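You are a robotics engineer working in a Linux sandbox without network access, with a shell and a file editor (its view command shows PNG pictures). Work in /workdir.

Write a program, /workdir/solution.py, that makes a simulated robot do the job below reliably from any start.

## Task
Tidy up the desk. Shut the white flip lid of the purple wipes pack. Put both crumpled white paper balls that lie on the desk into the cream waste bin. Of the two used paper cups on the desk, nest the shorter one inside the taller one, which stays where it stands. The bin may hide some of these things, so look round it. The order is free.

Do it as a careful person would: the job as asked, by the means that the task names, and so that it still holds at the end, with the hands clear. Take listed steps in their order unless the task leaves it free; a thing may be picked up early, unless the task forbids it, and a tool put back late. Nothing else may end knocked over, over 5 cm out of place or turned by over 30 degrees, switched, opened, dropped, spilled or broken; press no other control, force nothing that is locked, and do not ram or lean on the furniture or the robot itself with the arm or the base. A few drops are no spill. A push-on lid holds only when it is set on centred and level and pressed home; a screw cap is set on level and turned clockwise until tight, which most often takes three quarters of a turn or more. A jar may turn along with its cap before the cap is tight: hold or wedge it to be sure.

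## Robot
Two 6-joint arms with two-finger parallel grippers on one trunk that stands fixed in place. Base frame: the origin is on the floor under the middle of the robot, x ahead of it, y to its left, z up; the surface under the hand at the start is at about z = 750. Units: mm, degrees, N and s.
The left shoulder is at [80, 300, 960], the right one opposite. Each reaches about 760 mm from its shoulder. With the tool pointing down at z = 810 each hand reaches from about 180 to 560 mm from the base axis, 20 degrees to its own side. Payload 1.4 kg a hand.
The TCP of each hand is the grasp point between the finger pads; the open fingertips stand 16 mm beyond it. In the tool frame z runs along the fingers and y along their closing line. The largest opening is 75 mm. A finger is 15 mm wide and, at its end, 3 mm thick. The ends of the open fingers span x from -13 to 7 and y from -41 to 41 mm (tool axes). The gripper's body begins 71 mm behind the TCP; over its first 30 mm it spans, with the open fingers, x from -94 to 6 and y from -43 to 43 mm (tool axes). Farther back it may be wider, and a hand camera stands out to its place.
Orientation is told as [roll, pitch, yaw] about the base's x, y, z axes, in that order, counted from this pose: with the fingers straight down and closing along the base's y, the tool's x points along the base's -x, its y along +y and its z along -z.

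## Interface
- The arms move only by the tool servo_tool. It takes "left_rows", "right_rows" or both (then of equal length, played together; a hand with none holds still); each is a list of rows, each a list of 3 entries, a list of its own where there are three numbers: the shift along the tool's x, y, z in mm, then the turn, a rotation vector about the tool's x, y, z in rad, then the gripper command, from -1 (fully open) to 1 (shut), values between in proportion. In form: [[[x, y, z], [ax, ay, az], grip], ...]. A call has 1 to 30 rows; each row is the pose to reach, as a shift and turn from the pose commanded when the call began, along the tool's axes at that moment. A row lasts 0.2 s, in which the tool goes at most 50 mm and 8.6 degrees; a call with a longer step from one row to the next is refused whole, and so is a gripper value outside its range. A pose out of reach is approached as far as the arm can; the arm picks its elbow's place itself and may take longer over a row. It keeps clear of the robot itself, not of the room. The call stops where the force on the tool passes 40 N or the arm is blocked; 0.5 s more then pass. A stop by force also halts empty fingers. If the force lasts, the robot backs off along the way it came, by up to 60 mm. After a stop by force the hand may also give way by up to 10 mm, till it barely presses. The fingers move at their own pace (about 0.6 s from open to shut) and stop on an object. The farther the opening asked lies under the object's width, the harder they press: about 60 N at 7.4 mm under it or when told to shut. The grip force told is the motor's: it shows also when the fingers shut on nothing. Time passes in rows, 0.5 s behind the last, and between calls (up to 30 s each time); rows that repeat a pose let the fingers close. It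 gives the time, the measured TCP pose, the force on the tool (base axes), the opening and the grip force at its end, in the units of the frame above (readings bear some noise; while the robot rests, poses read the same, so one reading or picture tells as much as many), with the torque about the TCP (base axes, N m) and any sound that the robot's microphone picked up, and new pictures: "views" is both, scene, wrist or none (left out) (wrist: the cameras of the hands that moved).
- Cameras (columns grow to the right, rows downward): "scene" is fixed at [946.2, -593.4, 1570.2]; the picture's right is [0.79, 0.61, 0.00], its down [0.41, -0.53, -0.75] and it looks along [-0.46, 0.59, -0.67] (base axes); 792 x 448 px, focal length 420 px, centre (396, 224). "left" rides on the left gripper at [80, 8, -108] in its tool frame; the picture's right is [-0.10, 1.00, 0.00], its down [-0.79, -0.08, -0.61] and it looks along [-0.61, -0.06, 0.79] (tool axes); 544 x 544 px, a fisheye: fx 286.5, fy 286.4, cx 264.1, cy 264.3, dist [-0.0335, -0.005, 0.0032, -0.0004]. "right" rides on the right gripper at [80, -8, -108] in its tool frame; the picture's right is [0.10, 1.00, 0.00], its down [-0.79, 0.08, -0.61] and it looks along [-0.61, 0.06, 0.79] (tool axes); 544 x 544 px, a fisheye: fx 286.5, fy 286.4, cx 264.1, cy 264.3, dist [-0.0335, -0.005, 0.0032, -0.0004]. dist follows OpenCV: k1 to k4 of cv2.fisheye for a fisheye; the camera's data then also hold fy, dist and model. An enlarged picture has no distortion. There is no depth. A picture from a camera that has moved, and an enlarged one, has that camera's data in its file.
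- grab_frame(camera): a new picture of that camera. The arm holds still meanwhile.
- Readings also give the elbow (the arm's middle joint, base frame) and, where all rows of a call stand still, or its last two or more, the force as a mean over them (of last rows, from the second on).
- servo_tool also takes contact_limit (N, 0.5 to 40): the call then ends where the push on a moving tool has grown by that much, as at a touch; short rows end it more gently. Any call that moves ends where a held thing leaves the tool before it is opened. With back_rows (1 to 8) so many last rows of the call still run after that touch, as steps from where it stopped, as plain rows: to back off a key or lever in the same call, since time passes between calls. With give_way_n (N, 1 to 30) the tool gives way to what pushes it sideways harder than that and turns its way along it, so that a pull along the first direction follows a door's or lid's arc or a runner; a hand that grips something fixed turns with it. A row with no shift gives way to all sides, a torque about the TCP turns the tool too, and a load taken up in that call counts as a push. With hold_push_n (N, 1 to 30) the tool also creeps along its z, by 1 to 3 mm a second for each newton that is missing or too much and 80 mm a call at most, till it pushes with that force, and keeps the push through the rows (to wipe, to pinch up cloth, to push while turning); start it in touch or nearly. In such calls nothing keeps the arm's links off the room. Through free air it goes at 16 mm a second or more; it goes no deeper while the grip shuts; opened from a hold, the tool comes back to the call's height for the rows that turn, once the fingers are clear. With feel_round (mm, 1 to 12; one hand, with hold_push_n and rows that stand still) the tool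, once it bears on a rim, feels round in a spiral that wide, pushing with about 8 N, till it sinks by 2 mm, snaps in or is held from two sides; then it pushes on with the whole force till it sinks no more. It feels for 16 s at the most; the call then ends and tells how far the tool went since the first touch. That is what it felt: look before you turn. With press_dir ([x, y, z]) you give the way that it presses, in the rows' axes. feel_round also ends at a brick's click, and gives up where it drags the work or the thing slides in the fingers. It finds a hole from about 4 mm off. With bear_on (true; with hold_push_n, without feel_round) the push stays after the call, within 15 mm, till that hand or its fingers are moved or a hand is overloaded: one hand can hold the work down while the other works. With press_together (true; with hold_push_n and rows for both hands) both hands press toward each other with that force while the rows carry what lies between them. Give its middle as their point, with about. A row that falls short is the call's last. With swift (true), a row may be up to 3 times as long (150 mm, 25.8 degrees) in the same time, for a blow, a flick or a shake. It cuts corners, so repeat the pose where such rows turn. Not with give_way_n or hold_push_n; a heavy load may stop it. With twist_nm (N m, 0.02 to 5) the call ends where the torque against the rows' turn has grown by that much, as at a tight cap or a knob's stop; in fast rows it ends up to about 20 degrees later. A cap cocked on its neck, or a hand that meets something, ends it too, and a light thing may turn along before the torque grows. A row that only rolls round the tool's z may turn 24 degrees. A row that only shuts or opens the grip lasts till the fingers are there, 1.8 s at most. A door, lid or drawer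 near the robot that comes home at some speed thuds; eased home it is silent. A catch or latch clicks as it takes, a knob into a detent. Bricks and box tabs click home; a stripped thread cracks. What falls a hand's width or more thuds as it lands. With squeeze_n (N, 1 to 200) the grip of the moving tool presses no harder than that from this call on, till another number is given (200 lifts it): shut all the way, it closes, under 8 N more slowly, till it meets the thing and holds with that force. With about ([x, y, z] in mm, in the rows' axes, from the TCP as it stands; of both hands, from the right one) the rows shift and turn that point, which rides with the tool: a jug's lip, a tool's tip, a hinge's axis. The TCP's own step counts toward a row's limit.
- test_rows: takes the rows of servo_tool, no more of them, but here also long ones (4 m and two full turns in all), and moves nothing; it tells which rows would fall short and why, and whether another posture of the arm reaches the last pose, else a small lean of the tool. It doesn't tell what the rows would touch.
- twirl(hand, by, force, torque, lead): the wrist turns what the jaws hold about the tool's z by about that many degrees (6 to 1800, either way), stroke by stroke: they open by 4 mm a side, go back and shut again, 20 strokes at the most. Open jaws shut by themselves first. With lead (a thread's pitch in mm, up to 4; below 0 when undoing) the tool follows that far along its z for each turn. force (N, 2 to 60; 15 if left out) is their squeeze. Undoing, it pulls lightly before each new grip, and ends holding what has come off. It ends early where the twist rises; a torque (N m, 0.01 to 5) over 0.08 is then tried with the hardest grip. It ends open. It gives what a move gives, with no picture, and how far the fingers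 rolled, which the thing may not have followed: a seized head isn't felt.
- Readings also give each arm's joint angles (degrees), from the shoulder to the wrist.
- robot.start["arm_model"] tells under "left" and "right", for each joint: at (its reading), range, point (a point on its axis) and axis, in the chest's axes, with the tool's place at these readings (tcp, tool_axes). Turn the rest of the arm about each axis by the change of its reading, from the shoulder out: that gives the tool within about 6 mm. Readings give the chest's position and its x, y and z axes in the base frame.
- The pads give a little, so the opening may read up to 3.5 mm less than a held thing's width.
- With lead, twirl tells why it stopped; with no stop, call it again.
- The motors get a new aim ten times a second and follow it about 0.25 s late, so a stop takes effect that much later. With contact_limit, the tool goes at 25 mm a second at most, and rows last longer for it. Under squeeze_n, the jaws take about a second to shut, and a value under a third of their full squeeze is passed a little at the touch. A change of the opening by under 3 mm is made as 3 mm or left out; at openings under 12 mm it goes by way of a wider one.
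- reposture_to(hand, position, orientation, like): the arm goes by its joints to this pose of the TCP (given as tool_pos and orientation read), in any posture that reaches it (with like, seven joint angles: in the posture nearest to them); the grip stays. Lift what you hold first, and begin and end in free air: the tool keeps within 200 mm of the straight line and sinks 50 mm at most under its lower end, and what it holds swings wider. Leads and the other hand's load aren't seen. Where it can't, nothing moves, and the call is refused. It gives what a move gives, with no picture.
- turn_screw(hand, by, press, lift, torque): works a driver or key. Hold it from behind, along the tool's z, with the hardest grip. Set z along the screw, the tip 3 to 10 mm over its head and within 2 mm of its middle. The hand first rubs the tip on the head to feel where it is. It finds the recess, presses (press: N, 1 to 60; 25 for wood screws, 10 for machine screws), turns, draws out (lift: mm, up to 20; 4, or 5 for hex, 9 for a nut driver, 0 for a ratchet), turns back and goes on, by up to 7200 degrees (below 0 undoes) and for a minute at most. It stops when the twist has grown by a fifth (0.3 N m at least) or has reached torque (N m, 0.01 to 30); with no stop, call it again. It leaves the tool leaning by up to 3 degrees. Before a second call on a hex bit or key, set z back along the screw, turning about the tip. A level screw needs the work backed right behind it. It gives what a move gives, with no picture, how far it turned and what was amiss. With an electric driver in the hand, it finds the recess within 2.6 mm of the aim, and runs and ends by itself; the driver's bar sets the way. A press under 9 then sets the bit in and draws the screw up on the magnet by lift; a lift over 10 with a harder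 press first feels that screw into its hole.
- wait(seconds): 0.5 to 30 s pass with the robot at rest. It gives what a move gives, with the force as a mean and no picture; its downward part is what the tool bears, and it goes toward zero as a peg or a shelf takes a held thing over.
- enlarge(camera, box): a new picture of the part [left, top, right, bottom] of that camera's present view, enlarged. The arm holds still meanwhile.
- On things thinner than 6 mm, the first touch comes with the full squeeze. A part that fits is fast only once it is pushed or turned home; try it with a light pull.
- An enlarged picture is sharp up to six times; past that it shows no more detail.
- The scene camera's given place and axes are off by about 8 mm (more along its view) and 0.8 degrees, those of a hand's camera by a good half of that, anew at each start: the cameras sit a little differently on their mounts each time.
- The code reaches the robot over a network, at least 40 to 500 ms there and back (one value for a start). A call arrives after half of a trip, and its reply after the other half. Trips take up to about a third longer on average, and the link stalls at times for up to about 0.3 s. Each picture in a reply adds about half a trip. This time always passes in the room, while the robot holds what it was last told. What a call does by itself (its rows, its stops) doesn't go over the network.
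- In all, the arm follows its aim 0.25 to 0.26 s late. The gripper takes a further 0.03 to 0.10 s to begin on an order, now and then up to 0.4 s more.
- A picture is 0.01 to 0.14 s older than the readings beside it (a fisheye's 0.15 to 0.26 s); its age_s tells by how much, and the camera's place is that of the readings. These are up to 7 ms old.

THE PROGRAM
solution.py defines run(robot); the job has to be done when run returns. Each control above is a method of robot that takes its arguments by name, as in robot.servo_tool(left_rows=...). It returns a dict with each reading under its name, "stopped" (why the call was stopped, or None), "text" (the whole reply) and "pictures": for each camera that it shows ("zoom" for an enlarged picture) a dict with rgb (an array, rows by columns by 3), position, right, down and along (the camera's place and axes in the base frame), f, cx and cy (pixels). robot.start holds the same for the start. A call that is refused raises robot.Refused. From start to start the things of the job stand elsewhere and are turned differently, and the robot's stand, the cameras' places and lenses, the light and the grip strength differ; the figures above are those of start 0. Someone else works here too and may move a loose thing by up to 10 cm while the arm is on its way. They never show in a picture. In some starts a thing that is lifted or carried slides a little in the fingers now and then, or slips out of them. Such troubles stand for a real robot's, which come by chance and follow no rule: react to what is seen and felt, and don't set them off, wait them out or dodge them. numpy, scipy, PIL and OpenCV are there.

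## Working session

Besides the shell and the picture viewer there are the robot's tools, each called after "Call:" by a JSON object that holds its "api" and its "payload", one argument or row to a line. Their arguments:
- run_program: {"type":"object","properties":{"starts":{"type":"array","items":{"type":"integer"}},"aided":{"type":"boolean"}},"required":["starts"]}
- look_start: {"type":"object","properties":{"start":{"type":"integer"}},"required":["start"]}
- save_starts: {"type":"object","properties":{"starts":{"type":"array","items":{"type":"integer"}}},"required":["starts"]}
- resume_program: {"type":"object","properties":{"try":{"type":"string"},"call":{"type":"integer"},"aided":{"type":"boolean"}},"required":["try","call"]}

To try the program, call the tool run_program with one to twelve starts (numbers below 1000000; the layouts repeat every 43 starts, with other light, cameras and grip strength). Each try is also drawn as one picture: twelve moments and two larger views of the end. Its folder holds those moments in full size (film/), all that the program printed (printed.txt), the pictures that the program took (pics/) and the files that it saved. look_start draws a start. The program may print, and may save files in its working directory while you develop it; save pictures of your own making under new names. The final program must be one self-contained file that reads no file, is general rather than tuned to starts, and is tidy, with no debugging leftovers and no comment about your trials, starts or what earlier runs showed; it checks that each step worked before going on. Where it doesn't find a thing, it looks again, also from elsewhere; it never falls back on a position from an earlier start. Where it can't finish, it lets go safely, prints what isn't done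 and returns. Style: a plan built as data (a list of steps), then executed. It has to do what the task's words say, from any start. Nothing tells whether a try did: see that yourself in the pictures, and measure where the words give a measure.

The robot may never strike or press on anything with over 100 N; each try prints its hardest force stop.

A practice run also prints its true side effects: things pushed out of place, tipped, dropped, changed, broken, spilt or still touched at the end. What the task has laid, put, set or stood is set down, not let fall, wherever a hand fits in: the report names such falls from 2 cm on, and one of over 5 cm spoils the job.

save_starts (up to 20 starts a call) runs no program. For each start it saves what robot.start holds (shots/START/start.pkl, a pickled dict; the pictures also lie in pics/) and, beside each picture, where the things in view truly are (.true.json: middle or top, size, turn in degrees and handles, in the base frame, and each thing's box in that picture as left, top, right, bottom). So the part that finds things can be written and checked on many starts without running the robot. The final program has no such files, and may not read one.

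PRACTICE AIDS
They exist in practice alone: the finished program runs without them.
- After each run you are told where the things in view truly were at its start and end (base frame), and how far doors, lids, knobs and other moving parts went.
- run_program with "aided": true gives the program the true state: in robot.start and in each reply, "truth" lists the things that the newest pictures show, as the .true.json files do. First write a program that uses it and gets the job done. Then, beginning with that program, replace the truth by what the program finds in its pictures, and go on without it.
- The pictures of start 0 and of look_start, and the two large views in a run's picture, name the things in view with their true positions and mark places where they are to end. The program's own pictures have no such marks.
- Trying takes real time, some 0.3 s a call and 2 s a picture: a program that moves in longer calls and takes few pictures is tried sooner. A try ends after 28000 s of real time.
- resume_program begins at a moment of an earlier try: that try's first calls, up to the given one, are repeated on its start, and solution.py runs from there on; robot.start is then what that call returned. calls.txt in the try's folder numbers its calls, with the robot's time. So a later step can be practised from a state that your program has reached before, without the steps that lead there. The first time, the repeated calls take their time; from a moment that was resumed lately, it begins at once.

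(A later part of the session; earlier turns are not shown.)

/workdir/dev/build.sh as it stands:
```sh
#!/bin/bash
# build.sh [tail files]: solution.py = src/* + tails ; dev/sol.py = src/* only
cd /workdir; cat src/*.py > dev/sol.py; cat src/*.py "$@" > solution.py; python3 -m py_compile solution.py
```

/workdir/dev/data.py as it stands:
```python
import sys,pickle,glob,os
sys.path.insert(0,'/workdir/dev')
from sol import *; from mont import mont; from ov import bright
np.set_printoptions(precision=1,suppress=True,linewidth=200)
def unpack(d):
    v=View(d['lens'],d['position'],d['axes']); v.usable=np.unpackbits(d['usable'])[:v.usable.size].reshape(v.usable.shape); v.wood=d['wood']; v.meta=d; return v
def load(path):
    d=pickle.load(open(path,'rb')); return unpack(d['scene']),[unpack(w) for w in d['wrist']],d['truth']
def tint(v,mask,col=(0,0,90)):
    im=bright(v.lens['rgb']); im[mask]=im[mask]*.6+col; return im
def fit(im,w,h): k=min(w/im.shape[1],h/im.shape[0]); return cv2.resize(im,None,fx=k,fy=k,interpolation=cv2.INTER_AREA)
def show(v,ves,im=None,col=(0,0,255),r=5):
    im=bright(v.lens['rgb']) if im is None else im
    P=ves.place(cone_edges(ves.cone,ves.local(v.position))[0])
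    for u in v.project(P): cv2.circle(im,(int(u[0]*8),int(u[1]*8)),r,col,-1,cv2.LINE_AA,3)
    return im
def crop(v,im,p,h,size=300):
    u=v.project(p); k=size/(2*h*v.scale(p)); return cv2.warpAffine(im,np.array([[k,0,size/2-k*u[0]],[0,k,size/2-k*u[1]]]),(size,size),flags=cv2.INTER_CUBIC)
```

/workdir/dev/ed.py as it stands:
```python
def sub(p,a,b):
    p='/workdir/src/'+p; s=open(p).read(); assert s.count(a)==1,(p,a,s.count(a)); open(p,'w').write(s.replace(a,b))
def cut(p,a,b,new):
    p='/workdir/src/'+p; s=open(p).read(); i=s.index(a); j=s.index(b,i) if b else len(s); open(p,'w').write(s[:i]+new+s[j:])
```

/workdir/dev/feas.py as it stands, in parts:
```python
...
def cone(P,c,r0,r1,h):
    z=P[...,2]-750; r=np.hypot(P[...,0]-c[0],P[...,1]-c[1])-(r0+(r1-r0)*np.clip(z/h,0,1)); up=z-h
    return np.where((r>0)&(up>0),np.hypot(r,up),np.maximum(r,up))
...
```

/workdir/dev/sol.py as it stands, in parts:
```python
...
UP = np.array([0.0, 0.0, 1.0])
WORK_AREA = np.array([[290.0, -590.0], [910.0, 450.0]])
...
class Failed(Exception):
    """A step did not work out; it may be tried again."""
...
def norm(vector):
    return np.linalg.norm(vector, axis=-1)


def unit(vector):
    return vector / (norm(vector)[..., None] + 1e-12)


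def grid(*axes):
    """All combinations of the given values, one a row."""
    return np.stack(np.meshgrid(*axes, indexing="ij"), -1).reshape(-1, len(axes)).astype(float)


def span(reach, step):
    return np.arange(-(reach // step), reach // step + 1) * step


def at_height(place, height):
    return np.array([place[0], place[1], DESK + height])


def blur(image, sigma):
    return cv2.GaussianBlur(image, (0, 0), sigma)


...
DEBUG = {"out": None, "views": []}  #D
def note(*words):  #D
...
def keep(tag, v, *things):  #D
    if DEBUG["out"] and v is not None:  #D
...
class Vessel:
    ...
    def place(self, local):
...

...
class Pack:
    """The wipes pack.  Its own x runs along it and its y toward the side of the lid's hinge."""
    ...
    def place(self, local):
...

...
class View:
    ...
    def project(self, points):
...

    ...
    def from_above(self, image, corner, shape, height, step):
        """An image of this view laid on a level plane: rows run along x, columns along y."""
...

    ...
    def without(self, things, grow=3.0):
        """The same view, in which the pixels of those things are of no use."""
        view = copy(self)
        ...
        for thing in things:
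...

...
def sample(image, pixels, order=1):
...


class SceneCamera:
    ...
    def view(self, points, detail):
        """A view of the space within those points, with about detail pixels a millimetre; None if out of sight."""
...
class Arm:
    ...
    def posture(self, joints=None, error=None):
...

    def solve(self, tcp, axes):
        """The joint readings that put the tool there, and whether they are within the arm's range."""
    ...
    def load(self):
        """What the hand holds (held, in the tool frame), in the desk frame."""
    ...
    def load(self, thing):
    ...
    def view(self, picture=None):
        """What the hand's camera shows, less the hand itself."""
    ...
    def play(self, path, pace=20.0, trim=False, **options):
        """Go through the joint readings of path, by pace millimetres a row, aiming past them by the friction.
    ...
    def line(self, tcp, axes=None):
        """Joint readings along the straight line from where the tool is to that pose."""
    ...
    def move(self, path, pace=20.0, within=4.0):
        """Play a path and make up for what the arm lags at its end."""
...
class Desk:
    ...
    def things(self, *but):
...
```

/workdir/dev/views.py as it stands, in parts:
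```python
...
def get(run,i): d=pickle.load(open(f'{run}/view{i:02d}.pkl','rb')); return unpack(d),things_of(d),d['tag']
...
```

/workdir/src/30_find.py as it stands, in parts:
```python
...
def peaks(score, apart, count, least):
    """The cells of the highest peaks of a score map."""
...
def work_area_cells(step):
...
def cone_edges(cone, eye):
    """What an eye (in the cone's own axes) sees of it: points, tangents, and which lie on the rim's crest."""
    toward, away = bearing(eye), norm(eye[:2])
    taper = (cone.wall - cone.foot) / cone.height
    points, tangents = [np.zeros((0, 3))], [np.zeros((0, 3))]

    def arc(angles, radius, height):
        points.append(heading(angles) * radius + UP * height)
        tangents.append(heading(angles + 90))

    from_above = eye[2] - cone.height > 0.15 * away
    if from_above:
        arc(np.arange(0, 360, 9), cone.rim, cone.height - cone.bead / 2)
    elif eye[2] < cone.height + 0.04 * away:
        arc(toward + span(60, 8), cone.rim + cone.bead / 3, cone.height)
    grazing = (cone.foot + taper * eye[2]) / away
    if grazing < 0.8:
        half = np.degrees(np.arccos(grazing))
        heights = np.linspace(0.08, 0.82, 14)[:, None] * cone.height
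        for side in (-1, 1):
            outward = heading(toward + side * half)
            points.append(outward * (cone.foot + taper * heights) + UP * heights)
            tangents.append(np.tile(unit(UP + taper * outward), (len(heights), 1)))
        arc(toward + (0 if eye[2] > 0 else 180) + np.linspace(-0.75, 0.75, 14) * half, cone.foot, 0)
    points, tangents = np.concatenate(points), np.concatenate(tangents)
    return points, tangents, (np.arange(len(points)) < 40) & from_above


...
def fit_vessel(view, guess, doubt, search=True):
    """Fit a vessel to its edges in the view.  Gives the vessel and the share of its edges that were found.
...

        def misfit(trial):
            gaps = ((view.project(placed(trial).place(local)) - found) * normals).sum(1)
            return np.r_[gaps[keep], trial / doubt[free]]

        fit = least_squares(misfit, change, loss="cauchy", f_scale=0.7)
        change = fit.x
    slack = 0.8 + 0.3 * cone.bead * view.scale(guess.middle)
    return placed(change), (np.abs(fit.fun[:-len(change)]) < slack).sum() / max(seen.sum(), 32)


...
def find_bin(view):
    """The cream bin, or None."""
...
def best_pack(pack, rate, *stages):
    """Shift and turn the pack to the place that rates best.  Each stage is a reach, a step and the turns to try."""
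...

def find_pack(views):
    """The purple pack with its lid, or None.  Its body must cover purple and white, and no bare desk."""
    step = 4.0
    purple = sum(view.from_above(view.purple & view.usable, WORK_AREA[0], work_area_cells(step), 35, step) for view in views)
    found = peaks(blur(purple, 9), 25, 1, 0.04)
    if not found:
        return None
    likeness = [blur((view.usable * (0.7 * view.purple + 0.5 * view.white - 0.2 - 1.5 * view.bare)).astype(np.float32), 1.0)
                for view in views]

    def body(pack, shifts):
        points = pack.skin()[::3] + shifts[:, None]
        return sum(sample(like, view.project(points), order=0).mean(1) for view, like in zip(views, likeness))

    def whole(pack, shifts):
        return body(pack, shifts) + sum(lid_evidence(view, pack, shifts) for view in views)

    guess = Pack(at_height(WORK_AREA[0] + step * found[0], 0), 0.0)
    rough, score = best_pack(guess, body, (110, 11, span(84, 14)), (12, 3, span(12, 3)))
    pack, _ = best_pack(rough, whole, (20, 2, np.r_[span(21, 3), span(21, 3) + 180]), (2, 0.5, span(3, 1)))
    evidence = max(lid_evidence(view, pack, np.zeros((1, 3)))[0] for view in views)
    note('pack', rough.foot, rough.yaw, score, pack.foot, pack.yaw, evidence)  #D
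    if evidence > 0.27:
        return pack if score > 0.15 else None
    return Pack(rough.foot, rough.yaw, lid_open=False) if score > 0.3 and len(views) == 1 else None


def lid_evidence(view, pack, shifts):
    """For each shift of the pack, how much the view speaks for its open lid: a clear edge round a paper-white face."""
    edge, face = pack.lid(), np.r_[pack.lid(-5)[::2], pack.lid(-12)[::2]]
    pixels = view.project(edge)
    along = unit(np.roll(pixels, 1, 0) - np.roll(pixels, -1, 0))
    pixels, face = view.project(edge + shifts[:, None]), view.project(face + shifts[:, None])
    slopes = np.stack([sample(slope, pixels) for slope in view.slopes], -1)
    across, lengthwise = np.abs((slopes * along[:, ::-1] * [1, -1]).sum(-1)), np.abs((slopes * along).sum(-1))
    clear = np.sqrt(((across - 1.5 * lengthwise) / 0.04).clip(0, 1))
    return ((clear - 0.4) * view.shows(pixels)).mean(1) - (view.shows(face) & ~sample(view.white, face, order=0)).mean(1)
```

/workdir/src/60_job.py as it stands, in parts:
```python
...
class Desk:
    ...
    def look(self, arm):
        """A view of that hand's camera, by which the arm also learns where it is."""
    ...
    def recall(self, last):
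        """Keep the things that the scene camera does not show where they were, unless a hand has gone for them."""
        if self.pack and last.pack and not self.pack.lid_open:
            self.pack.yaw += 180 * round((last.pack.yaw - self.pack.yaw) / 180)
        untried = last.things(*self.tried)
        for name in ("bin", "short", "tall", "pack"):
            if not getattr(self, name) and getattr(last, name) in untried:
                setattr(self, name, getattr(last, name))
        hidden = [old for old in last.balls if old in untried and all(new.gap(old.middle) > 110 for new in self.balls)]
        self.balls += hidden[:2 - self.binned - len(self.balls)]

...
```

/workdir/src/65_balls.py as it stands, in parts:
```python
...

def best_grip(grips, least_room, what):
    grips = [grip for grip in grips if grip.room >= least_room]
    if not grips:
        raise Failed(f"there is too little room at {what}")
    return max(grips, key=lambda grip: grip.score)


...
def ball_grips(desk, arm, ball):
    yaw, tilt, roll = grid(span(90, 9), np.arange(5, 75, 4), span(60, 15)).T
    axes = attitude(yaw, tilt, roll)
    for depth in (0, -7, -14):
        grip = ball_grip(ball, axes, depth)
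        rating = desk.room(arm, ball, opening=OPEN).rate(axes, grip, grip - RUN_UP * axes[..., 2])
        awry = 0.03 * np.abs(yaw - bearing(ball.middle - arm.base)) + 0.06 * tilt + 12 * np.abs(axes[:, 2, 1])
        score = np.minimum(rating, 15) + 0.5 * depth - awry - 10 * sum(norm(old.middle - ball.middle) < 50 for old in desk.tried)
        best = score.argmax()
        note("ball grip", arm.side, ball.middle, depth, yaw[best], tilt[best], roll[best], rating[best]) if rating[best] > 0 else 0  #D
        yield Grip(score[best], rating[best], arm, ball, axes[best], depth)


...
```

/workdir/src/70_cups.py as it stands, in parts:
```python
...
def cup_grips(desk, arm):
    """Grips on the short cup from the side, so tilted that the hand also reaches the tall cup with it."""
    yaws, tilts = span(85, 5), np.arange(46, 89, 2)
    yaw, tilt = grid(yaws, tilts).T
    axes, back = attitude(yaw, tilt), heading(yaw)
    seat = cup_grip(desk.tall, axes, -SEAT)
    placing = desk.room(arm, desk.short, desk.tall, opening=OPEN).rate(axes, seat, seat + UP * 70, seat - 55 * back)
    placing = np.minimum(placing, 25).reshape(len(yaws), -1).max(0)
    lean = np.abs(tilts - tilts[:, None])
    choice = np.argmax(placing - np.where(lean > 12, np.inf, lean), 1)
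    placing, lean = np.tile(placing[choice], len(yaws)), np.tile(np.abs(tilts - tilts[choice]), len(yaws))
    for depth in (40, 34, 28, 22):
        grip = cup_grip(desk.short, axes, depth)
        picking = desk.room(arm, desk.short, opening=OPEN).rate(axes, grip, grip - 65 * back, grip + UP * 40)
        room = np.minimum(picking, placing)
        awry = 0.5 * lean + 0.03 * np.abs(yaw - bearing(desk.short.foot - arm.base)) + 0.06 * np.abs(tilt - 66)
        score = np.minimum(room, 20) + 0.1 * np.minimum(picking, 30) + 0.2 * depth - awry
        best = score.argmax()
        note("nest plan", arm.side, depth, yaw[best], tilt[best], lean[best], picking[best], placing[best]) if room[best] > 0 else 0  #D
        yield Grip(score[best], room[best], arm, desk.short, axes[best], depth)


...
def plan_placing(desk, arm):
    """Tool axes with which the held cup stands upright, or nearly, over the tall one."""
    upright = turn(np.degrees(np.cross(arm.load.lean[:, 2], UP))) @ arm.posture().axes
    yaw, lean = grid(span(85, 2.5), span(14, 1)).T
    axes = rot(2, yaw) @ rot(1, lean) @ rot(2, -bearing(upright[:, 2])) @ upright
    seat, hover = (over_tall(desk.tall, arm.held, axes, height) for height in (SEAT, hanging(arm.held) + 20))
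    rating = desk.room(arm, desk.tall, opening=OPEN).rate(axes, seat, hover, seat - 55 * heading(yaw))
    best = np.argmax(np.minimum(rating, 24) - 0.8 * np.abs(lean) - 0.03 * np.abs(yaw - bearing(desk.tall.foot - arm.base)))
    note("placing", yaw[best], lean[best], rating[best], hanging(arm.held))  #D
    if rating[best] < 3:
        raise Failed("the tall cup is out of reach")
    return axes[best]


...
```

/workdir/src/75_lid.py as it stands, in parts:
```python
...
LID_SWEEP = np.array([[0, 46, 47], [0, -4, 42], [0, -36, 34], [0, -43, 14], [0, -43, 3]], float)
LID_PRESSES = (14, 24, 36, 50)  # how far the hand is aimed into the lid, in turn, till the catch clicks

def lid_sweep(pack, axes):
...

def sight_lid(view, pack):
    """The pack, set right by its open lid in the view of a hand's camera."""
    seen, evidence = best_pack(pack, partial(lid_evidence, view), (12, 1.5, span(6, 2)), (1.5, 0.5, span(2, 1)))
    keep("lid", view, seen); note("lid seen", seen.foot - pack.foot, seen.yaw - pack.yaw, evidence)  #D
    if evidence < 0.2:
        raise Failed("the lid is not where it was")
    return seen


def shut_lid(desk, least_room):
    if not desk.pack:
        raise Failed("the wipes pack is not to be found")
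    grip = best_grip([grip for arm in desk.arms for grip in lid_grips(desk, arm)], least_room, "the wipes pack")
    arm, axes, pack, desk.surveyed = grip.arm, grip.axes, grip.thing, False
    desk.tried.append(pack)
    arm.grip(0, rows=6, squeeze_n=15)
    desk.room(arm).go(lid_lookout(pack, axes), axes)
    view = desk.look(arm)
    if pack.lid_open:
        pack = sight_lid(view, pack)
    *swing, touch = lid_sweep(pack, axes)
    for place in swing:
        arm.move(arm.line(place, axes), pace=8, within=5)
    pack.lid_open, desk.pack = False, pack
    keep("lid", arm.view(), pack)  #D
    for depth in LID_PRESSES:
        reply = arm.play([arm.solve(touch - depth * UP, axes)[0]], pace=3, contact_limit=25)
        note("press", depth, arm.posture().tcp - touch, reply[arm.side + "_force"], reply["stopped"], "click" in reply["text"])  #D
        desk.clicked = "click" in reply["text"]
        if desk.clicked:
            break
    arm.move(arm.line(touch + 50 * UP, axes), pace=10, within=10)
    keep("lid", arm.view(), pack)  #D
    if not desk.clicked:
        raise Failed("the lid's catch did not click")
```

View /workdir/dev/a.png

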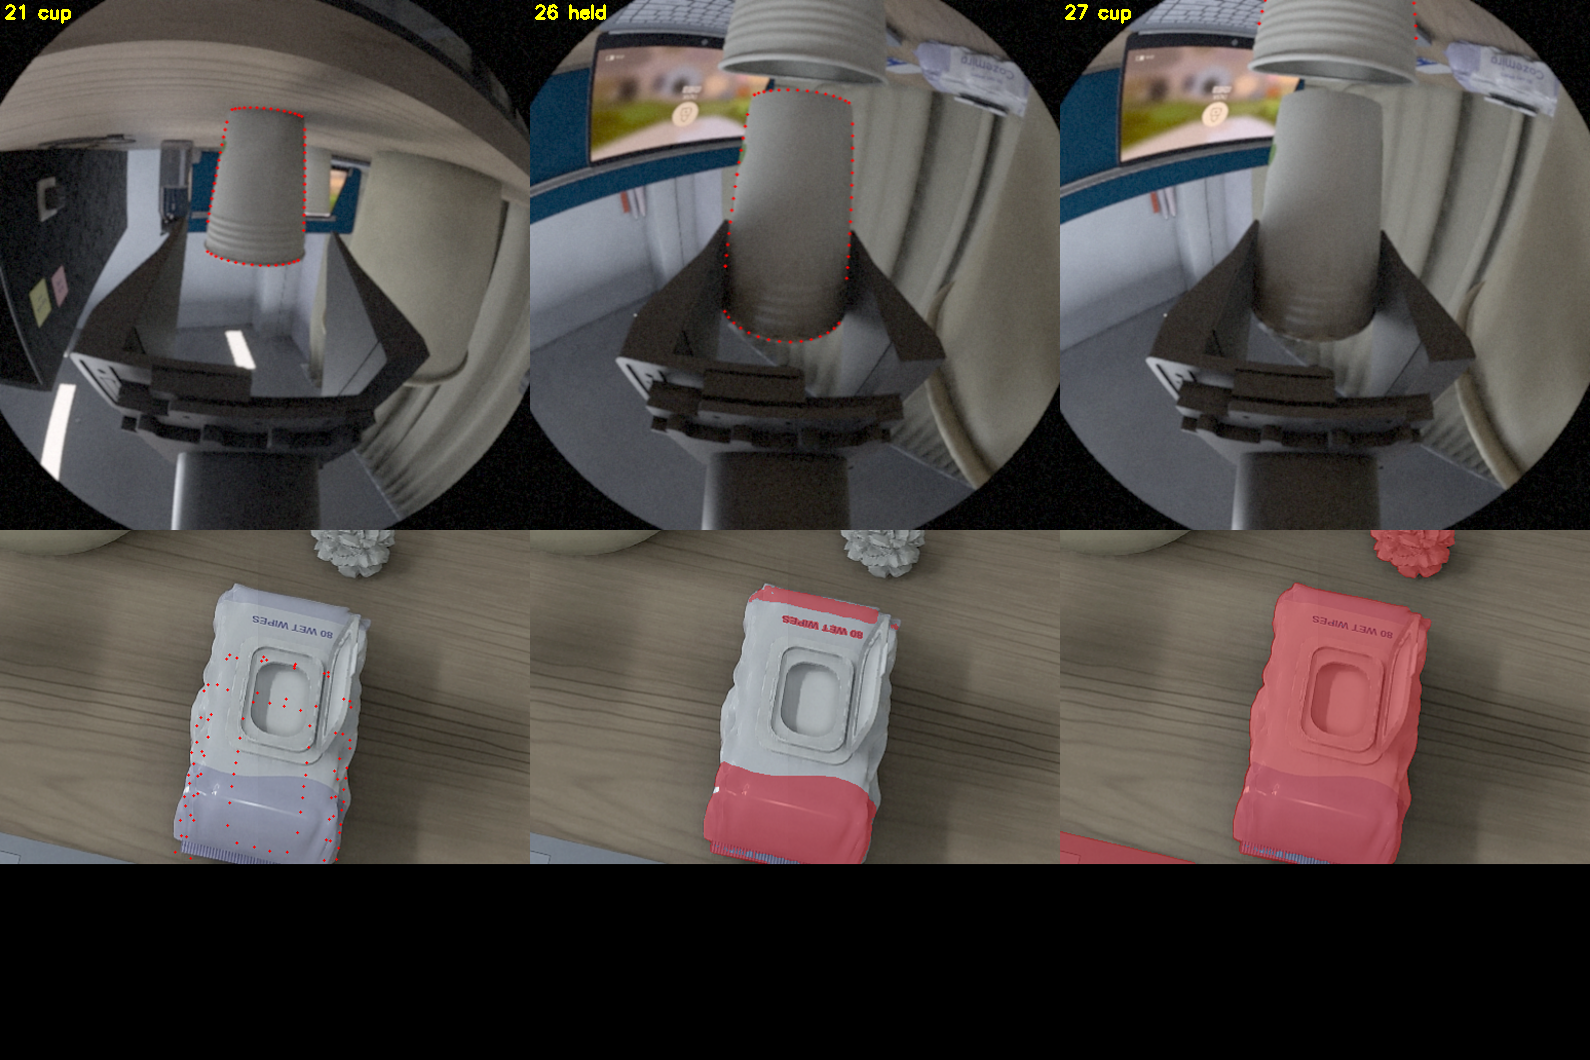

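```bash
cd /workdir/dev; cat t12.py; python3 - <<'E'
from ed import *
p='30_find.py'
cut(p,'def find_pack','def lid_evidence','''def find_pack(views):
    """The purple pack, or None.  The larger purple end and the open lid tell which way round it lies."""
    step = 4.0
    purple = sum(view.from_above(view.purple & view.usable, WORK_AREA[0], work_area_cells(step), 35, step) for view in views)
    found = peaks(blur(purple, 9), 25, 1, 0.04)
    if not found:
        return None

    def body(pack, shifts):
        return sum(body_evidence(view, pack, shifts) for view in views)

    def whole(pack, shifts):
        return body(pack, shifts) + sum(lid_evidence(view, pack, shifts) for view in views)

    guess = Pack(at_height(WORK_AREA[0] + step * found[0], 0), 0.0)
    rough, score = best_pack(guess, body, (110, 10, np.arange(0, 360, 12)), (12, 2, span(12, 2)))
    pack, _ = best_pack(rough, whole, (16, 2, span(9, 3)), (2, 0.5, span(3, 1)))
    evidence = max(lid_evidence(view, pack, np.zeros((1, 3)))[0] for view in views)
    note('pack', rough.foot, rough.yaw, score, pack.foot, pack.yaw, evidence)  #D
    if score < 0.3:
        return None
    return pack if evidence > 0.33 else Pack(rough.foot, rough.yaw, lid_open=False)


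def body_evidence(view, pack, shifts):
    """For each shift of the pack, how much the view speaks for its body: white, purple at one end, desk round it."""
    skin = pack.skin()
    ray = unit(pack.middle - view.position)
    hull = skin[cv2.convexHull(view.project(skin).astype(np.float32), returnPoints=False)[:, 0]]
    closed = np.r_[hull, hull[:1]]
    length = np.r_[0, np.cumsum(norm(np.diff(closed, axis=0)))]
    edge = np.stack([np.interp(np.linspace(0, length[-1], 48, endpoint=False), length, closed[:, k]) for k in range(3)], 1)
    outward = unit(np.cross(np.roll(edge, -1, 0) - np.roll(edge, 1, 0), ray))
    end = pack.place(grid([66, 78], span(30, 15), [50]))

    def mean(layer, points):
        return sample(layer, view.project(points + shifts[:, None]), order=0).mean(1)

    wrapper, usable = view.white & ~view.bare, view.usable > 0
    inside = usable * (0.6 * wrapper - 0.2 - view.bare)
    outside = usable * (0.4 * view.bare - 0.3 * wrapper - 0.7 * view.purple)
    return mean(inside, np.r_[edge - 5 * outward, skin[::12]]) + mean(outside, edge + 7 * outward) + 0.2 * mean(usable & view.purple, end)


''')
E
bash build.sh; cat > t16.py <<'E'
from views import *
from truth import things
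import time
class O:
    def write(s,t): print(t,end='')
    def flush(s): pass
def test(tag,v,T,truth):
    t=time.time(); print(tag,end=' '); sol.DEBUG['out']=O(); p=find_pack([v.without([x for x in T if not isinstance(x,Pack)])]); sol.DEBUG['out']=None
    return p
if __name__=='__main__':
  for run in sorted(glob.glob('../runs/01[67]_start*')):
    n=len(glob.glob(run+'/view*.pkl')); tags=[l.split()[2][:-1] for l in open(run+'/out.txt') if l.startswith('[view')]
    S=[i for i,t in enumerate(tags) if t=='survey']
    for i in (S[0],S[-1]):
        v,T,tag=get(run,i); test(run[8:]+' %d'%i,v,T,None)
E
time python3 t16.py
```

```text
from data import *
from truth import things
import sol,time; sol.DEBUG['out']=sys.stdout
ims=[]
for f in sorted(glob.glob('../runs/00[89]*/data.pkl')):
    s=int(f.split('start')[1].split('/')[0]); T=things(s); c=[t['centre'] for t in T if t['name']=='wet wipes pack'][0]
    sc,W,truth=load(f); b=find_bin(sc); print(s,c, 'frame off',b.foot[:2]-[t['centre'] for t in T if t['name']=='waste bin'][0][:2]); t=time.time(); pk=find_pack([sc.without([b])])
    w=sorted([w.without([b]) for w in W if w.position[1]>250],key=lambda w:-w.shows(w.project(pk.lid())).mean()*w.scale(pk.middle)*abs(unit(w.position-pk.middle)[1]))[0]
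    p1=find_pack([w]); p2=find_pack([sc.without([b]),w])
    for v in (sc,w):
        im=bright(v.lens['rgb']); im=crop(v,im,pk.middle+UP*40,90,320); u0=v.project(pk.middle+UP*40); k=320/180/v.scale(pk.middle+UP*40)
        for u in v.project(p2.lid()): cv2.circle(im,tuple(((u-u0)*k+160).astype(int).tolist()),1,(0,0,255),-1)
        ims.append(im)
print(time.time()-t)
mont(ims[:20],5,'/workdir/dev/a.png')
016_start0 0 pack [668. 164. 750.] 2.0 0.76 [667.  168.5 750. ] 1.0 0.55
016_start0 41 pack [674. 162. 750.] 4.0 0.84 [673.5 163.5 750. ] 3.0 -0.88
016_start2 0 pack [666. 160. 750.] 0.0 0.77 [660.5 161.5 750. ] 0.0 0.55
016_start2 37 pack [670. 160. 750.] 0.0 0.78 [668. 159. 750.] 2.0 -0.42
016_start4 0 pack [664. 112. 750.] 2.0 0.73 [661.5 114.5 750. ] 1.0 0.51
016_start4 67 pack [664. 116. 750.] 4.0 0.73 [664.  113.5 750. ] 5.0 -0.44
017_start10 0 pack [714. 218. 750.] 0.0 0.54 [712. 219. 750.] -1.0 0.4
017_start10 33 pack [714. 218. 750.] 180.0 0.61 [715.5 218.5 750. ] 178.0 0.02
017_start11 0 pack [646. 194. 750.] 2.0 0.75 [644. 195. 750.] 2.0 0.54
017_start11 33 pack [648. 194. 750.] 2.0 0.79 [649.5 192.5 750. ] 2.0 -0.46
017_start12 0 pack [666. 176. 750.] 0.0 0.78 [663.5 175.5 750. ] -1.0 0.47
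017_start12 40 pack [668. 176. 750.] 2.0 0.76 [667.  176.5 750. ] 1.0 0.17
017_start13 0 pack [618. 108. 750.] 2.0 0.65 [615.5 109.  750. ] 0.0 0.56
017_start13 33 pack [616. 108. 750.] 0.0 0.69 [620.  106.5 750. ] 2.0 0.28
017_start14 0 pack [658. 182. 750.] 182.0 0.61 [659.  181.5 750. ] 183.0 -0.06
017_start14 33 pack [664. 180. 750.] 182.0 0.6 [665.5 181.5 750. ] 186.0 0.16
017_start15 0 pack [612. 216. 750.] -2.0 0.88 [613.5 215.5 750. ] -1.0 0.39
017_start15 33 pack [612. 216. 750.] -2.0 0.86 [608.5 214.5 750. ] 0.0 0.31
017_start3 0 pack [650. 144. 750.] 0.0 0.91 [649.  143.5 750. ] 0.0 0.53
017_start3 33 pack [652. 144. 750.] 0.0 0.91 [652. 143. 750.] 0.0 0.12
017_start5 0 pack [698. 224. 750.] 2.0 0.79 [700.  224.5 750. ] 1.0 0.56
017_start5 95 pack [698. 224. 750.] 2.0 0.86 [702.5 222.  750. ] 2.0 -0.64
017_start6 0 pack [658. 186. 750.] 0.0 0.75 [654.5 185.5 750. ] 1.0 0.47
017_start6 33 pack [658. 182. 750.] 2.0 0.76 [659.  182.5 750. ] 2.0 0.19
017_start7 0 pack [672. 140. 750.] 0.0 0.79 [667.5 143.5 750. ] -1.0 0.57
017_start7 33 pack [674. 142. 750.] 0.0 0.88 [676.5 139.5 750. ] 2.0 -0.69
real	0m22.867s
user	0m22.141s
sys	0m0.873s
```

```bash
cd /workdir/dev; python3 - <<'E'
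from ed import *
p='30_find.py'
sub(p,"(16, 2, span(9, 3))","(14, 2, np.r_[span(9, 3), span(9, 3) + 180])")
sub(p,'''    if score < 0.3:
        return None
    return pack if evidence > 0.33 else Pack(rough.foot, rough.yaw, lid_open=False)''','''    if score < 0.3 * len(views):
        return None
    return pack if evidence > 0.33 else rough''')
sub(p,'''    return mean(inside, np.r_[edge - 5 * outward, skin[::12]]) + mean(outside, edge + 7 * outward) + 0.2 * mean(usable & view.purple, end)
''','''    return (mean(inside, np.r_[edge - 5 * outward, skin[::12]]) + mean(outside, edge + 7 * outward)
            + mean(usable * (0.3 * view.purple - 0.2), end))
''')
sub(p,"def lid_evidence",'''def sight_pack(view, pack):
    """A known pack as a hand's camera shows it, best by its open lid; None where it is no longer there."""
    by_lid, lid = best_pack(pack, partial(lid_evidence, view), (12, 1.5, span(6, 2)), (1.5, 0.5, span(2, 1)))
    by_body, body = best_pack(pack, partial(body_evidence, view), (30, 3, span(6, 3)))
    note("lid seen", by_lid.foot - pack.foot, by_lid.yaw - pack.yaw, lid, by_body.foot - pack.foot, by_body.yaw - pack.yaw, body)  #D
    if body < 0.3 or norm(by_body.foot - pack.foot) > 22:
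        return None
    return by_lid if lid > 0.3 else Pack((pack.foot + by_body.foot) / 2, pack.yaw)


def lid_evidence''')
sub('60_job.py','''        if self.pack and last.pack and not self.pack.lid_open:
            self.pack.yaw += 180 * round((last.pack.yaw - self.pack.yaw) / 180)
''','')
p='75_lid.py'
cut(p,'def sight_lid','def shut_lid','''def press_lid(arm, touch, axes):
    """Press straight down on the lid, ever harder, till its catch clicks.  The soft arm gives way up and ahead."""
    give = UP + 0.5 * axes[:, 2] * [1, 1, 0]
    for depth in LID_PRESSES:
        aim = touch - depth * give
        reply = arm.play([arm.solve(aim, axes)[0]], pace=3, contact_limit=25)
        note("press", depth, give, arm.posture().tcp - touch, reply[arm.side + "_force"], reply["stopped"], "click" in reply["text"])  #D
        if "click" in reply["text"]:
            return True
        lag = arm.posture().tcp - aim
        give = np.r_[(lag[:2] / max(lag[2], depth)).clip(-0.7, 0.7), 1]
    return False


''')
cut(p,'    view = desk.look(arm)','    if not desk.clicked','''    view = desk.look(arm)
    pack = sight_pack(view, pack)
    keep("lid", view, pack)  #D
    if not pack:
        raise Failed("the wipes pack is not where it was")
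    *swing, touch = lid_sweep(pack, axes)
    for place in swing:
        arm.move(arm.line(place, axes), pace=8, within=5)
    desk.pack = Pack(pack.foot, pack.yaw, lid_open=False)
    keep("lid", arm.view(), pack)  #D
    desk.clicked = press_lid(arm, touch, axes)
    arm.move(arm.line(touch + 50 * UP, axes), pace=10, within=10)
    keep("lid", arm.view(), pack)  #D
''')
sub(p,"(14, 24, 36, 50)","(14, 26, 40, 55, 70, 85)")
E
bash build.sh; time python3 t16.py; cat > t17.py <<'E'
from t16 import *
for run in sorted(glob.glob('../runs/01[67]_start*')):
    tags=[l.split()[2][:-1] for l in open(run+'/out.txt') if l.startswith('[view')]
    for i,t in enumerate(tags):
        if t=='lid' and tags[i-1]!='lid':
            j=max(k for k in range(i) if tags[k]=='survey'); sv,T,_=get(run,j); p=find_pack([sv.without([x for x in T if not isinstance(x,Pack)])])
            v,T,_=get(run,i); print(run[8:],i,end=' '); sol.DEBUG['out']=O(); sight_pack(v,p); sol.DEBUG['out']=None
            if run[-2:] in('t0','t5'):
                for sh in ([40,0,0],[-50,0,0],[0,40,0],[0,-50,0],[0,-90,0],[90,0,0]): print('     ',sh,end=' '); sol.DEBUG['out']=O(); sight_pack(v,Pack(p.foot+sh,p.yaw)); sol.DEBUG['out']=None
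E
time python3 t17.py
```

```text
016_start0 0 pack [668. 164. 750.] 2.0 0.66 [667.  168.5 750. ] 1.0 0.55
016_start0 41 pack [674. 162. 750.] 4.0 0.74 [678. 167. 750.] 181.0 -0.04
016_start2 0 pack [666. 160. 750.] 0.0 0.67 [660.5 161.5 750. ] 0.0 0.55
016_start2 37 pack [670. 160. 750.] 0.0 0.68 [669.5 158.5 750. ] 181.0 -0.06
016_start4 0 pack [664. 112. 750.] 2.0 0.63 [661.5 114.5 750. ] 1.0 0.51
016_start4 67 pack [664. 116. 750.] 4.0 0.63 [663.5 111.  750. ] 181.0 0.03
017_start10 0 pack [714. 218. 750.] 0.0 0.52 [712. 219. 750.] -1.0 0.4
017_start10 33 pack [714. 218. 750.] 0.0 0.53 [714. 217. 750.] -1.0 0.13
017_start11 0 pack [646. 194. 750.] 2.0 0.65 [644. 195. 750.] 2.0 0.54
017_start11 33 pack [648. 194. 750.] 2.0 0.69 [648. 194. 750.] 182.0 -0.06
017_start12 0 pack [666. 176. 750.] 0.0 0.68 [663.5 175.5 750. ] -1.0 0.47
017_start12 40 pack [668. 176. 750.] 2.0 0.66 [667.  176.5 750. ] 1.0 0.17
017_start13 0 pack [618. 108. 750.] 2.0 0.55 [615.5 109.  750. ] 0.0 0.56
017_start13 33 pack [616. 108. 750.] 0.0 0.59 [620.  106.5 750. ] 2.0 0.28
017_start14 0 pack [658. 184. 750.] 0.0 0.49 [656.5 182.5 750. ] 0.0 0.53
017_start14 33 pack [660. 180. 750.] 0.0 0.47 [666. 180. 750.] 3.0 0.21
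017_start15 0 pack [612. 216. 750.] -2.0 0.78 [613.5 215.5 750. ] -1.0 0.39
017_start15 33 pack [612. 216. 750.] -2.0 0.76 [608.5 214.5 750. ] 0.0 0.31
017_start3 0 pack [650. 144. 750.] 0.0 0.81 [649.  143.5 750. ] 0.0 0.53
017_start3 33 pack [652. 144. 750.] 0.0 0.81 [652. 143. 750.] 0.0 0.12
017_start5 0 pack [698. 224. 750.] 2.0 0.69 [700.  224.5 750. ] 1.0 0.56
017_start5 95 pack [698. 224. 750.] 2.0 0.76 [701.5 226.  750. ] 181.0 -0.04
017_start6 0 pack [658. 186. 750.] 0.0 0.65 [654.5 185.5 750. ] 1.0 0.47
017_start6 33 pack [658. 182. 750.] 2.0 0.66 [659.  182.5 750. ] 2.0 0.19
017_start7 0 pack [672. 140. 750.] 0.0 0.69 [667.5 143.5 750. ] -1.0 0.57
017_start7 33 pack [674. 142. 750.] 0.0 0.78 [674. 145. 750.] 182.0 0.03
016_start0 13 lid seen [ 2.5 -2.   0. ] 1.0 0.47 [9. 6. 0.] -6.0 0.23
      [40, 0, 0] lid seen [-10.5  -2.5   0. ] 0.0 0.0 [-30.   6.   0.] -3.0 0.22
      [-50, 0, 0] lid seen [12.5  4.   0. ] 4.0 -0.05 [12.  0.  0.] 6.0 0.01
      [0, 40, 0] lid seen [-10.5  -2.5   0. ] -7.0 0.01 [  9. -30.   0.] -6.0 0.23
      [0, -50, 0] lid seen [-12.  -13.5   0. ] 4.0 0.11 [12. 30.  0.] 3.0 -0.01
      [0, -90, 0] lid seen [-0.5 10.   0. ] 8.0 -0.16 [ 9. 27.  0.] -3.0 -0.1
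      [90, 0, 0] lid seen [-5.5 -2.5  0. ] 0.0 -0.16 [-12. -18.   0.] -6.0 0.01
016_start2 13 lid seen [-3.  2.  0.] -2.0 0.45 [9. 0. 0.] 6.0 0.22
016_start4 13 lid seen [-3.  1.  0.] -1.0 0.43 [9. 0. 0.] 3.0 0.23
017_start10 11 lid seen [ 0.  -0.5  0. ] 0.0 0.46 [12.  6.  0.] -3.0 0.28
017_start11 17 lid seen [4.  0.5 0. ] 1.0 0.52 [9. 6. 0.] 0.0 0.25
017_start12 17 lid seen [1.  1.5 0. ] -1.0 -0.32 [30.  9.  0.] 6.0 0.01
017_start12 33 lid seen [-10.5  -3.    0. ] 4.0 0.11 [ 6. -3.  0.] 6.0 0.38
017_start12 35 lid seen [-9.5 -5.   0. ] 4.0 0.12 [6. 0. 0.] 3.0 0.39
017_start12 37 lid seen [-7. -3.  0.] 0.0 0.08 [6. 9. 0.] -6.0 0.36
017_start12 39 lid seen [-8.  -0.5  0. ] 8.0 0.08 [6. 3. 0.] 3.0 0.38
017_start13 17 lid seen [0.5 0.  0. ] 1.0 0.49 [ 3. -3.  0.] 6.0 0.17
017_start14 17 lid seen [-2.  3.  0.] 0.0 0.48 [0. 3. 0.] 6.0 0.22
017_start15 17 lid seen [-2.5  2.5  0. ] 1.0 0.49 [-6.  9.  0.] 3.0 0.3
017_start3 11 lid seen [-4.   0.5  0. ] -1.0 0.47 [ 9. -3.  0.] 3.0 0.27
017_start5 17 lid seen [-12.    6.5   0. ] -3.0 0.4 [9. 6. 0.] -6.0 0.27
      [40, 0, 0] lid seen [-12.  -11.5   0. ] 8.0 -0.29 [-30.   3.   0.] 0.0 0.25
      [-50, 0, 0] lid seen [-6.   4.5  0. ] -4.0 0.08 [30. 12.  0.] 0.0 0.07
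      [0, 40, 0] lid seen [13.5  9.5  0. ] 5.0 -0.25 [  9. -30.   0.] -3.0 0.21
      [0, -50, 0] lid seen [-12.  -6.   0.] 8.0 -0.18 [12. 30.  0.] 6.0 0.02
      [0, -90, 0] lid seen [-11.  11.   0.] 7.0 -0.32 [ 27. -27.   0.] -6.0 -0.1
      [90, 0, 0] lid seen [13.  13.5  0. ] 8.0 -0.56 [15.  0.  0.] -6.0 0.01
017_start5 39 lid seen [-9.  9.  0.] 4.0 -0.54 [-12.   0.   0.] 0.0 0.07
      [40, 0, 0] lid seen [-12.5   3.    0. ] -6.0 -0.66 [-27.   6.   0.] -6.0 -0.02
      [-50, 0, 0] lid seen [-10.  -6.   0.] 2.0 -0.42 [27. -3.  0.] 0.0 0.04
      [0, 40, 0] lid seen [ -7.5 -12.    0. ] -4.0 -0.55 [-27. -30.   0.] 6.0 -0.03
      [0, -50, 0] lid seen [1.5 2.5 0. ] -6.0 -0.01 [ 15. -30.   0.] 6.0 -0.14
      [0, -90, 0] lid seen [ 2.5 13.5  0. ] 6.0 -0.6 [  6. -18.   0.] 0.0 -0.04
      [90, 0, 0] lid seen [12.  9.  0.] 8.0 -0.71 [21.  9.  0.] 6.0 -0.03
017_start6 11 lid seen [2. 1. 0.] 2.0 0.51 [9. 3. 0.] 3.0 0.21
017_start7 17 lid seen [-4.5  3.5  0. ] -1.0 0.42 [-3.  3.  0.] 6.0 0.24
real	0m28.201s
user	0m27.211s
sys	0m1.143s

real	0m21.977s
user	0m21.363s
sys	0m0.776s
```

```bash
cd /workdir/dev; python3 - <<'E'
from ed import *
p='30_find.py'
sub(p,'''    if body < 0.3 or norm(by_body.foot - pack.foot) > 22:
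        return None
    return by_lid if lid > 0.3 else Pack((pack.foot + by_body.foot) / 2, pack.yaw)''','''    if lid > 0.3:
        return by_lid
    return Pack((pack.foot + by_body.foot) / 2, pack.yaw) if body > 0.15 and norm(by_body.foot - pack.foot) < 22 else None''')
sub(p,"score < 0.3 * len(views)","score < 0.3")
sub(p,'''    elif eye[2] < cone.height + 0.04 * away:
        arc(toward + span(60, 8), cone.rim + cone.bead / 3, cone.height)''','''    else:
        arc(toward + span(64, 8), cone.rim + cone.bead / 3, cone.height)''')
sub(p,"np.linspace(0.08, 0.82, 14)[:, None] * cone.height","np.linspace(0.08, 0.82 if from_above else 0.94, 14 if from_above else 22)[:, None] * cone.height")
sub(p,"max(seen.sum(), 32)","max(seen.sum(), 28)")
E
bash build.sh; grep -H "^placing\|^look" ../runs/01[67]_start*/out.txt | grep -v True| sed 's/...runs.01._//; s/out.txt//' | uniq | awk '{printf "%s | ", $0} NR%3==0{print ""}'; echo; cat > t18.py <<'E'
from views import *
sol.keep=lambda *a:None
for run in sorted(glob.glob('../runs/01[67]_start*')):
    tags=[l.split()[2][:-1] for l in open(run+'/out.txt') if l.startswith('[view')]; out=[]
    for i,t in enumerate(tags):
        if t=='cup' and len(out)<9:
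            v,T,_=get(run,i); c=Vessel(T[0].cone,T[0].middle-UP*T[0].cone.height/2+[4,-4,2])
            rough,_=fit_vessel(v,c,[14,14,4,0,0]); seen,share=fit_vessel(v,rough,[4,4,4,1,1],search=False)
            out.append('%.2f(%d)'%(share,norm(seen.middle-T[0].middle)))
    print(run[8:],*out)
E
python3 t18.py; python3 - <<'E'
from t16 import *
for f in sorted(glob.glob('../runs/00[89]*/data.pkl')):
    s=int(f.split('start')[1].split('/')[0]); T=things(s); c=[t['centre'] for t in T if t['name']=='wet wipes pack'][0]
    sc,W,truth=load(f); b=find_bin(sc); test(str((s,c[:2],np.round(b.foot[:2]-[t['centre'] for t in T if t['name']=='waste bin'][0][:2]).tolist())),sc,[b],None)
E
```

```text
start0/:placing 67.5 0.0 24.34 56.7 | start2/:placing 7.5 0.0 31.27 60.55 | start4/:placing -5.0 -3.0 17.55 57.59 | 
start10/:placing 32.5 0.0 27.84 57.58 | start11/:placing 57.5 0.0 24.03 59.57 | start12/:look left False [0. 0. 0.] | 
start12/:placing 70.0 -1.0 23.48 58.01 | start13/:placing 30.0 0.0 26.83 58.56 | start14/:placing 57.5 0.0 25.69 58.9 | 
start15/:placing 5.0 0.0 25.78 58.47 | start3/:placing 7.5 -6.0 15.3 58.3 | start5/:look right False [0. 0. 0.] | 
start5/:placing 47.5 -13.0 18.88 63.44 | start5/:placing 50.0 -14.0 22.45 64.08 | start5/:placing 50.0 -13.0 22.71 64.28 | 
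start5/:placing 50.0 -12.0 22.96 64.64 | start5/:look right False [0. 0. 0.] | start5/:placing 50.0 -12.0 21.27 63.69 | 
start5/:placing 50.0 -11.0 23.54 64.39 | start5/:placing 50.0 -11.0 23.61 64.45 | start5/:placing 50.0 -13.0 22.27 63.59 | 
start5/:look right False [0. 0. 0.] | start5/:placing 47.5 -12.0 18.25 62.58 | start5/:placing 50.0 -14.0 21.12 63.0 | 
start5/:placing 50.0 -13.0 21.23 63.06 | start5/:placing 50.0 -12.0 21.75 63.69 | start5/:look right False [0. 0. 0.] | 
start5/:placing 50.0 -14.0 20.61 64.7 | start5/:placing 50.0 -14.0 21.28 65.0 | start5/:placing 50.0 -13.0 20.99 65.1 | 
start5/:placing 50.0 -11.0 22.96 66.04 | start6/:placing -7.5 -7.0 20.27 57.37 | start7/:placing 0.0 -7.0 28.19 70.27 | 

016_start0 0.99(0) 0.92(0) 0.94(0) 1.00(0) 0.87(0) 0.95(0) 0.84(0) 0.94(0) 0.87(1)
016_start2 0.95(0) 0.97(0) 0.98(0) 0.98(0) 0.93(0) 0.98(0) 0.80(4) 0.94(3) 0.92(0)
016_start4 0.89(0) 0.92(0) 0.97(0) 0.94(0) 0.98(0) 0.95(0) 0.93(1) 0.92(0) 0.82(0)
017_start10 0.93(0) 0.87(0) 0.91(0) 0.89(0) 0.78(0) 0.86(0) 0.86(1) 0.95(0) 0.92(1)
017_start11 0.96(0) 0.99(0) 0.95(0) 0.96(0) 0.91(0) 0.87(0) 0.92(1) 0.90(0) 0.93(1)
017_start12 0.85(0) 0.99(0) 0.99(0) 0.94(0) 0.84(0) 0.88(0) 0.76(0) 0.98(0) 0.92(0)
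017_start13 0.95(0) 0.96(0) 0.97(0) 1.00(0) 0.80(0) 0.86(0) 0.91(0) 0.89(1) 0.88(0)
017_start14 0.89(0) 0.92(0) 0.88(0) 0.94(0) 0.85(0) 0.81(0) 0.84(0) 0.94(0) 0.88(0)
017_start15 0.96(0) 0.95(0) 0.91(0) 0.96(0) 1.00(0) 0.87(0) 0.67(5) 0.74(8) 0.93(0)
017_start3 0.77(0) 0.93(0) 0.94(0) 0.96(0) 1.00(0) 0.90(1) 0.90(0) 0.92(0) 0.86(0)
017_start5 0.79(0) 0.91(0) 0.91(0) 0.94(0) 0.87(3) 0.93(1) 0.93(2) 0.87(2) 0.83(0)
017_start6 0.89(0) 0.95(0) 0.99(0) 0.94(0) 0.98(0) 0.95(1) 0.97(0) 0.98(0) 0.88(0)
017_start7 0.93(0) 0.93(0) 0.94(0) 0.98(0) 0.92(0) 0.79(2) 0.74(0) 0.88(0) 0.88(0)
(0, [660.0, 170.0], [5.0, -1.0]) pack [668. 164. 750.] 2.0 0.65 [666. 169. 750.] 1.0 0.55
(13, [610.0, 120.0], [5.0, -11.0]) pack [618. 108. 750.] 2.0 0.55 [614.  109.5 750. ] 0.0 0.53
(1, [660.0, 120.0], [-6.0, 0.0]) pack [660. 114. 750.] 2.0 0.67 [659.  116.5 750. ] 2.0 0.51
(10, [710.0, 220.0], [-4.0, -8.0]) pack [710. 218. 750.] -2.0 0.53 [714. 219. 750.] 1.0 0.49
(15, [610.0, 220.0], [0.0, -2.0]) pack [612. 216. 750.] -2.0 0.79 [613.  215.5 750. ] -1.0 0.37
(18, [710.0, 170.0], [17.0, -14.0]) pack [730. 152. 750.] 6.0 0.68 [726.5 157.5 750. ] 2.0 0.57
(22, [660.0, 120.0], [-13.0, -6.0]) pack [652. 116. 750.] 0.0 0.65 [647.5 114.5 750. ] -4.0 0.4
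(27, [610.0, 170.0], [-8.0, -6.0]) pack [602. 154. 750.] 360.0 0.47 [600.5 155.  750. ] 360.0 0.54
(29, [660.0, 170.0], [13.0, -3.0]) pack [682. 158. 750.] 4.0 0.68 [676.5 163.5 750. ] 1.0 0.53
(9, [710.0, 170.0], [-1.0, 3.0]) pack [714. 172. 750.] 0.0 0.67 [713.5 175.  750. ] 1.0 0.54
```

```bash
cd /workdir/dev; python3 - <<'E'
from ed import *
p='70_cups.py'
sub(p,'''    placing = np.minimum(placing, 25).reshape(len(yaws), -1).max(0)
''','''    placing = placing.reshape(len(yaws), -1).max(0)
''')
sub(p,"np.argmax(placing - np.where(lean > 12, np.inf, lean), 1)","np.argmax(comfort(placing) - np.where(lean > 14, np.inf, 0.7 * lean), 1)")
sub(p,"awry = 0.5 * lean +","awry = 0.7 * lean +")
sub(p,"score = np.minimum(room, 20) + 0.1","score = comfort(room) + 0.1")
sub(p,"np.argmax(np.minimum(rating, 24) - 0.8 * np.abs(lean)","np.argmax(comfort(rating) - 0.7 * np.abs(lean)")
sub('65_balls.py','def best_grip','''def comfort(room):
    """What so much room is worth: the first millimetres count most."""
    return np.interp(room, [-1000, 13, 25], [-1000, 13, 17])


def best_grip''')
sub('65_balls.py',"score = np.minimum(rating, 15) + 0.5","score = comfort(rating) + 0.5")
E
bash build.sh; sed -i 's/^sol.DEBUG.*$/sol.DEBUG["out"]=None/' t_plan.py; python3 t_plan.py | cut -d' ' -f1,7- | sed 's/lid.*far/far/'
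```

```text
0 r0) far  28(d0 y18 t49 r0)  27(d0 y0 t45 r0) cup  20(d40 y30 t66 r0)  20(d40 y30 t66 r0)
1 r0) far  -1(d0 y18 t49 r22)  -1(d0 y18 t49 r22) cup  29(d40 y25 t66 r0)  29(d40 y25 t66 r0)
2 r0) far  10(d0 y27 t53 r11)  10(d0 y27 t53 r11) cup  30(d40 y40 t66 r0)  30(d40 y40 t66 r0)
3 r0) far  -3(d0 y-18 t45 r-10)  25(d0 y0 t45 r0) cup  16(d22 y-5 t76 r0)  25(d22 y0 t74 r0)
4 r0) far  28(d0 y-9 t49 r0)  27(d0 y0 t45 r0) cup  26(d22 y-45 t74 r0)  26(d22 y-45 t74 r0)
5 r0) far  14(d-7 y9 t57 r-12)  14(d-7 y9 t57 r-12) cup  15(d22 y-20 t76 r0)  15(d22 y-20 t76 r0)
6 r0) far   9(d0 y-9 t45 r-10)  27(d0 y0 t45 r0) cup   6(d22 y-5 t78 r0)  26(d22 y-5 t74 r0)
7 r0) far  27(d0 y0 t45 r0)  27(d0 y0 t45 r0) cup  11(d22 y40 t76 r0)  25(d22 y45 t74 r0)
8 r0) far  24(d0 y9 t49 r0)  24(d0 y9 t49 r0) cup  -6(d40 y25 t66 r0)  -6(d40 y25 t66 r0)
9 r0) far -13(d0 y0 t61 r-13) -13(d0 y0 t61 r-13) cup  28(d40 y-5 t66 r0)  28(d40 y-5 t66 r0)
10 r0) far  -7(d-7 y9 t57 r0)  14(d-7 y9 t57 r-12) cup  27(d28 y10 t70 r0)  27(d28 y10 t70 r0)
11 r0) far  27(d0 y9 t45 r0)  27(d0 y0 t45 r0) cup  23(d40 y35 t66 r0)  23(d40 y35 t66 r0)
12 r0) far   9(d0 y-27 t49 r-11)  27(d0 y0 t45 r0) cup  19(d40 y-5 t66 r0)  19(d40 y-5 t66 r0)
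13 r0) far  27(d0 y45 t49 r0)  27(d0 y45 t49 r0) cup  28(d40 y20 t66 r0)  28(d40 y20 t66 r0)
14 r0) far  27(d0 y9 t45 r0)  27(d0 y0 t45 r0) cup  30(d40 y35 t64 r0)  30(d40 y35 t64 r0)
15 r0) far  25(d0 y0 t33 r0)  25(d0 y9 t33 r0) cup  31(d40 y35 t66 r0)  31(d40 y35 t66 r0)
16 r0) far  27(d0 y0 t45 r0)  27(d0 y0 t45 r0) cup  31(d40 y40 t66 r0)  31(d40 y40 t66 r0)
17 r0) far   9(d-14 y18 t61 r25)   9(d-14 y18 t61 r25) cup  31(d40 y-5 t56 r0)  31(d40 y-5 t56 r0)
18 r0) far   3(d0 y-9 t57 r12)  14(d-7 y0 t57 r-12) cup  21(d40 y0 t68 r0)  21(d40 y0 t68 r0)
19 r0) far   3(d-14 y-9 t57 r0)  14(d-7 y9 t57 r-12) cup  11(d22 y0 t76 r0)  11(d22 y0 t76 r0)
20 r0) far   9(d-14 y18 t57 r0)  14(d-7 y9 t57 r-12) cup  24(d22 y5 t74 r0)  24(d22 y5 t74 r0)
21 r0) far   5(d0 y18 t53 r11)  12(d0 y27 t53 r0) cup  31(d40 y-15 t66 r0)  31(d40 y-15 t66 r0)
22 r0) far   0(d0 y0 t53 r0)  14(d0 y27 t53 r0) cup  31(d40 y-10 t66 r0)  31(d40 y-10 t66 r0)
23 r0) far  13(d0 y36 t53 r0)  13(d0 y36 t53 r0) cup  31(d40 y35 t66 r0)  31(d40 y35 t66 r0)
24 r0) far  28(d0 y54 t49 r0)  28(d0 y54 t49 r0) cup  31(d40 y60 t66 r0)  31(d40 y60 t66 r0)
25 r0) far  28(d0 y-18 t49 r0)  27(d0 y0 t45 r0) cup  31(d40 y0 t66 r0)  31(d40 y0 t66 r0)
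26 r0) far  24(d0 y9 t49 r0)  27(d0 y18 t49 r0) cup  29(d40 y-15 t56 r0)  29(d40 y-15 t56 r0)
27 r0) far  25(d0 y0 t33 r0)  25(d0 y0 t33 r0) cup  16(d40 y40 t68 r0)  16(d40 y40 t68 r0)
28 r0) far  26(d0 y27 t49 r0)  27(d0 y0 t45 r0) cup  15(d34 y0 t70 r0)  15(d34 y0 t70 r0)
29 r0) far  27(d0 y0 t45 r0)  27(d0 y0 t45 r0) cup   9(d22 y40 t76 r0)  24(d22 y45 t74 r0)
30 r0) far  10(d-14 y18 t61 r25)  10(d-14 y18 t61 r25) cup  31(d40 y-15 t66 r0)  31(d40 y-15 t66 r0)
0.8417701721191406
```

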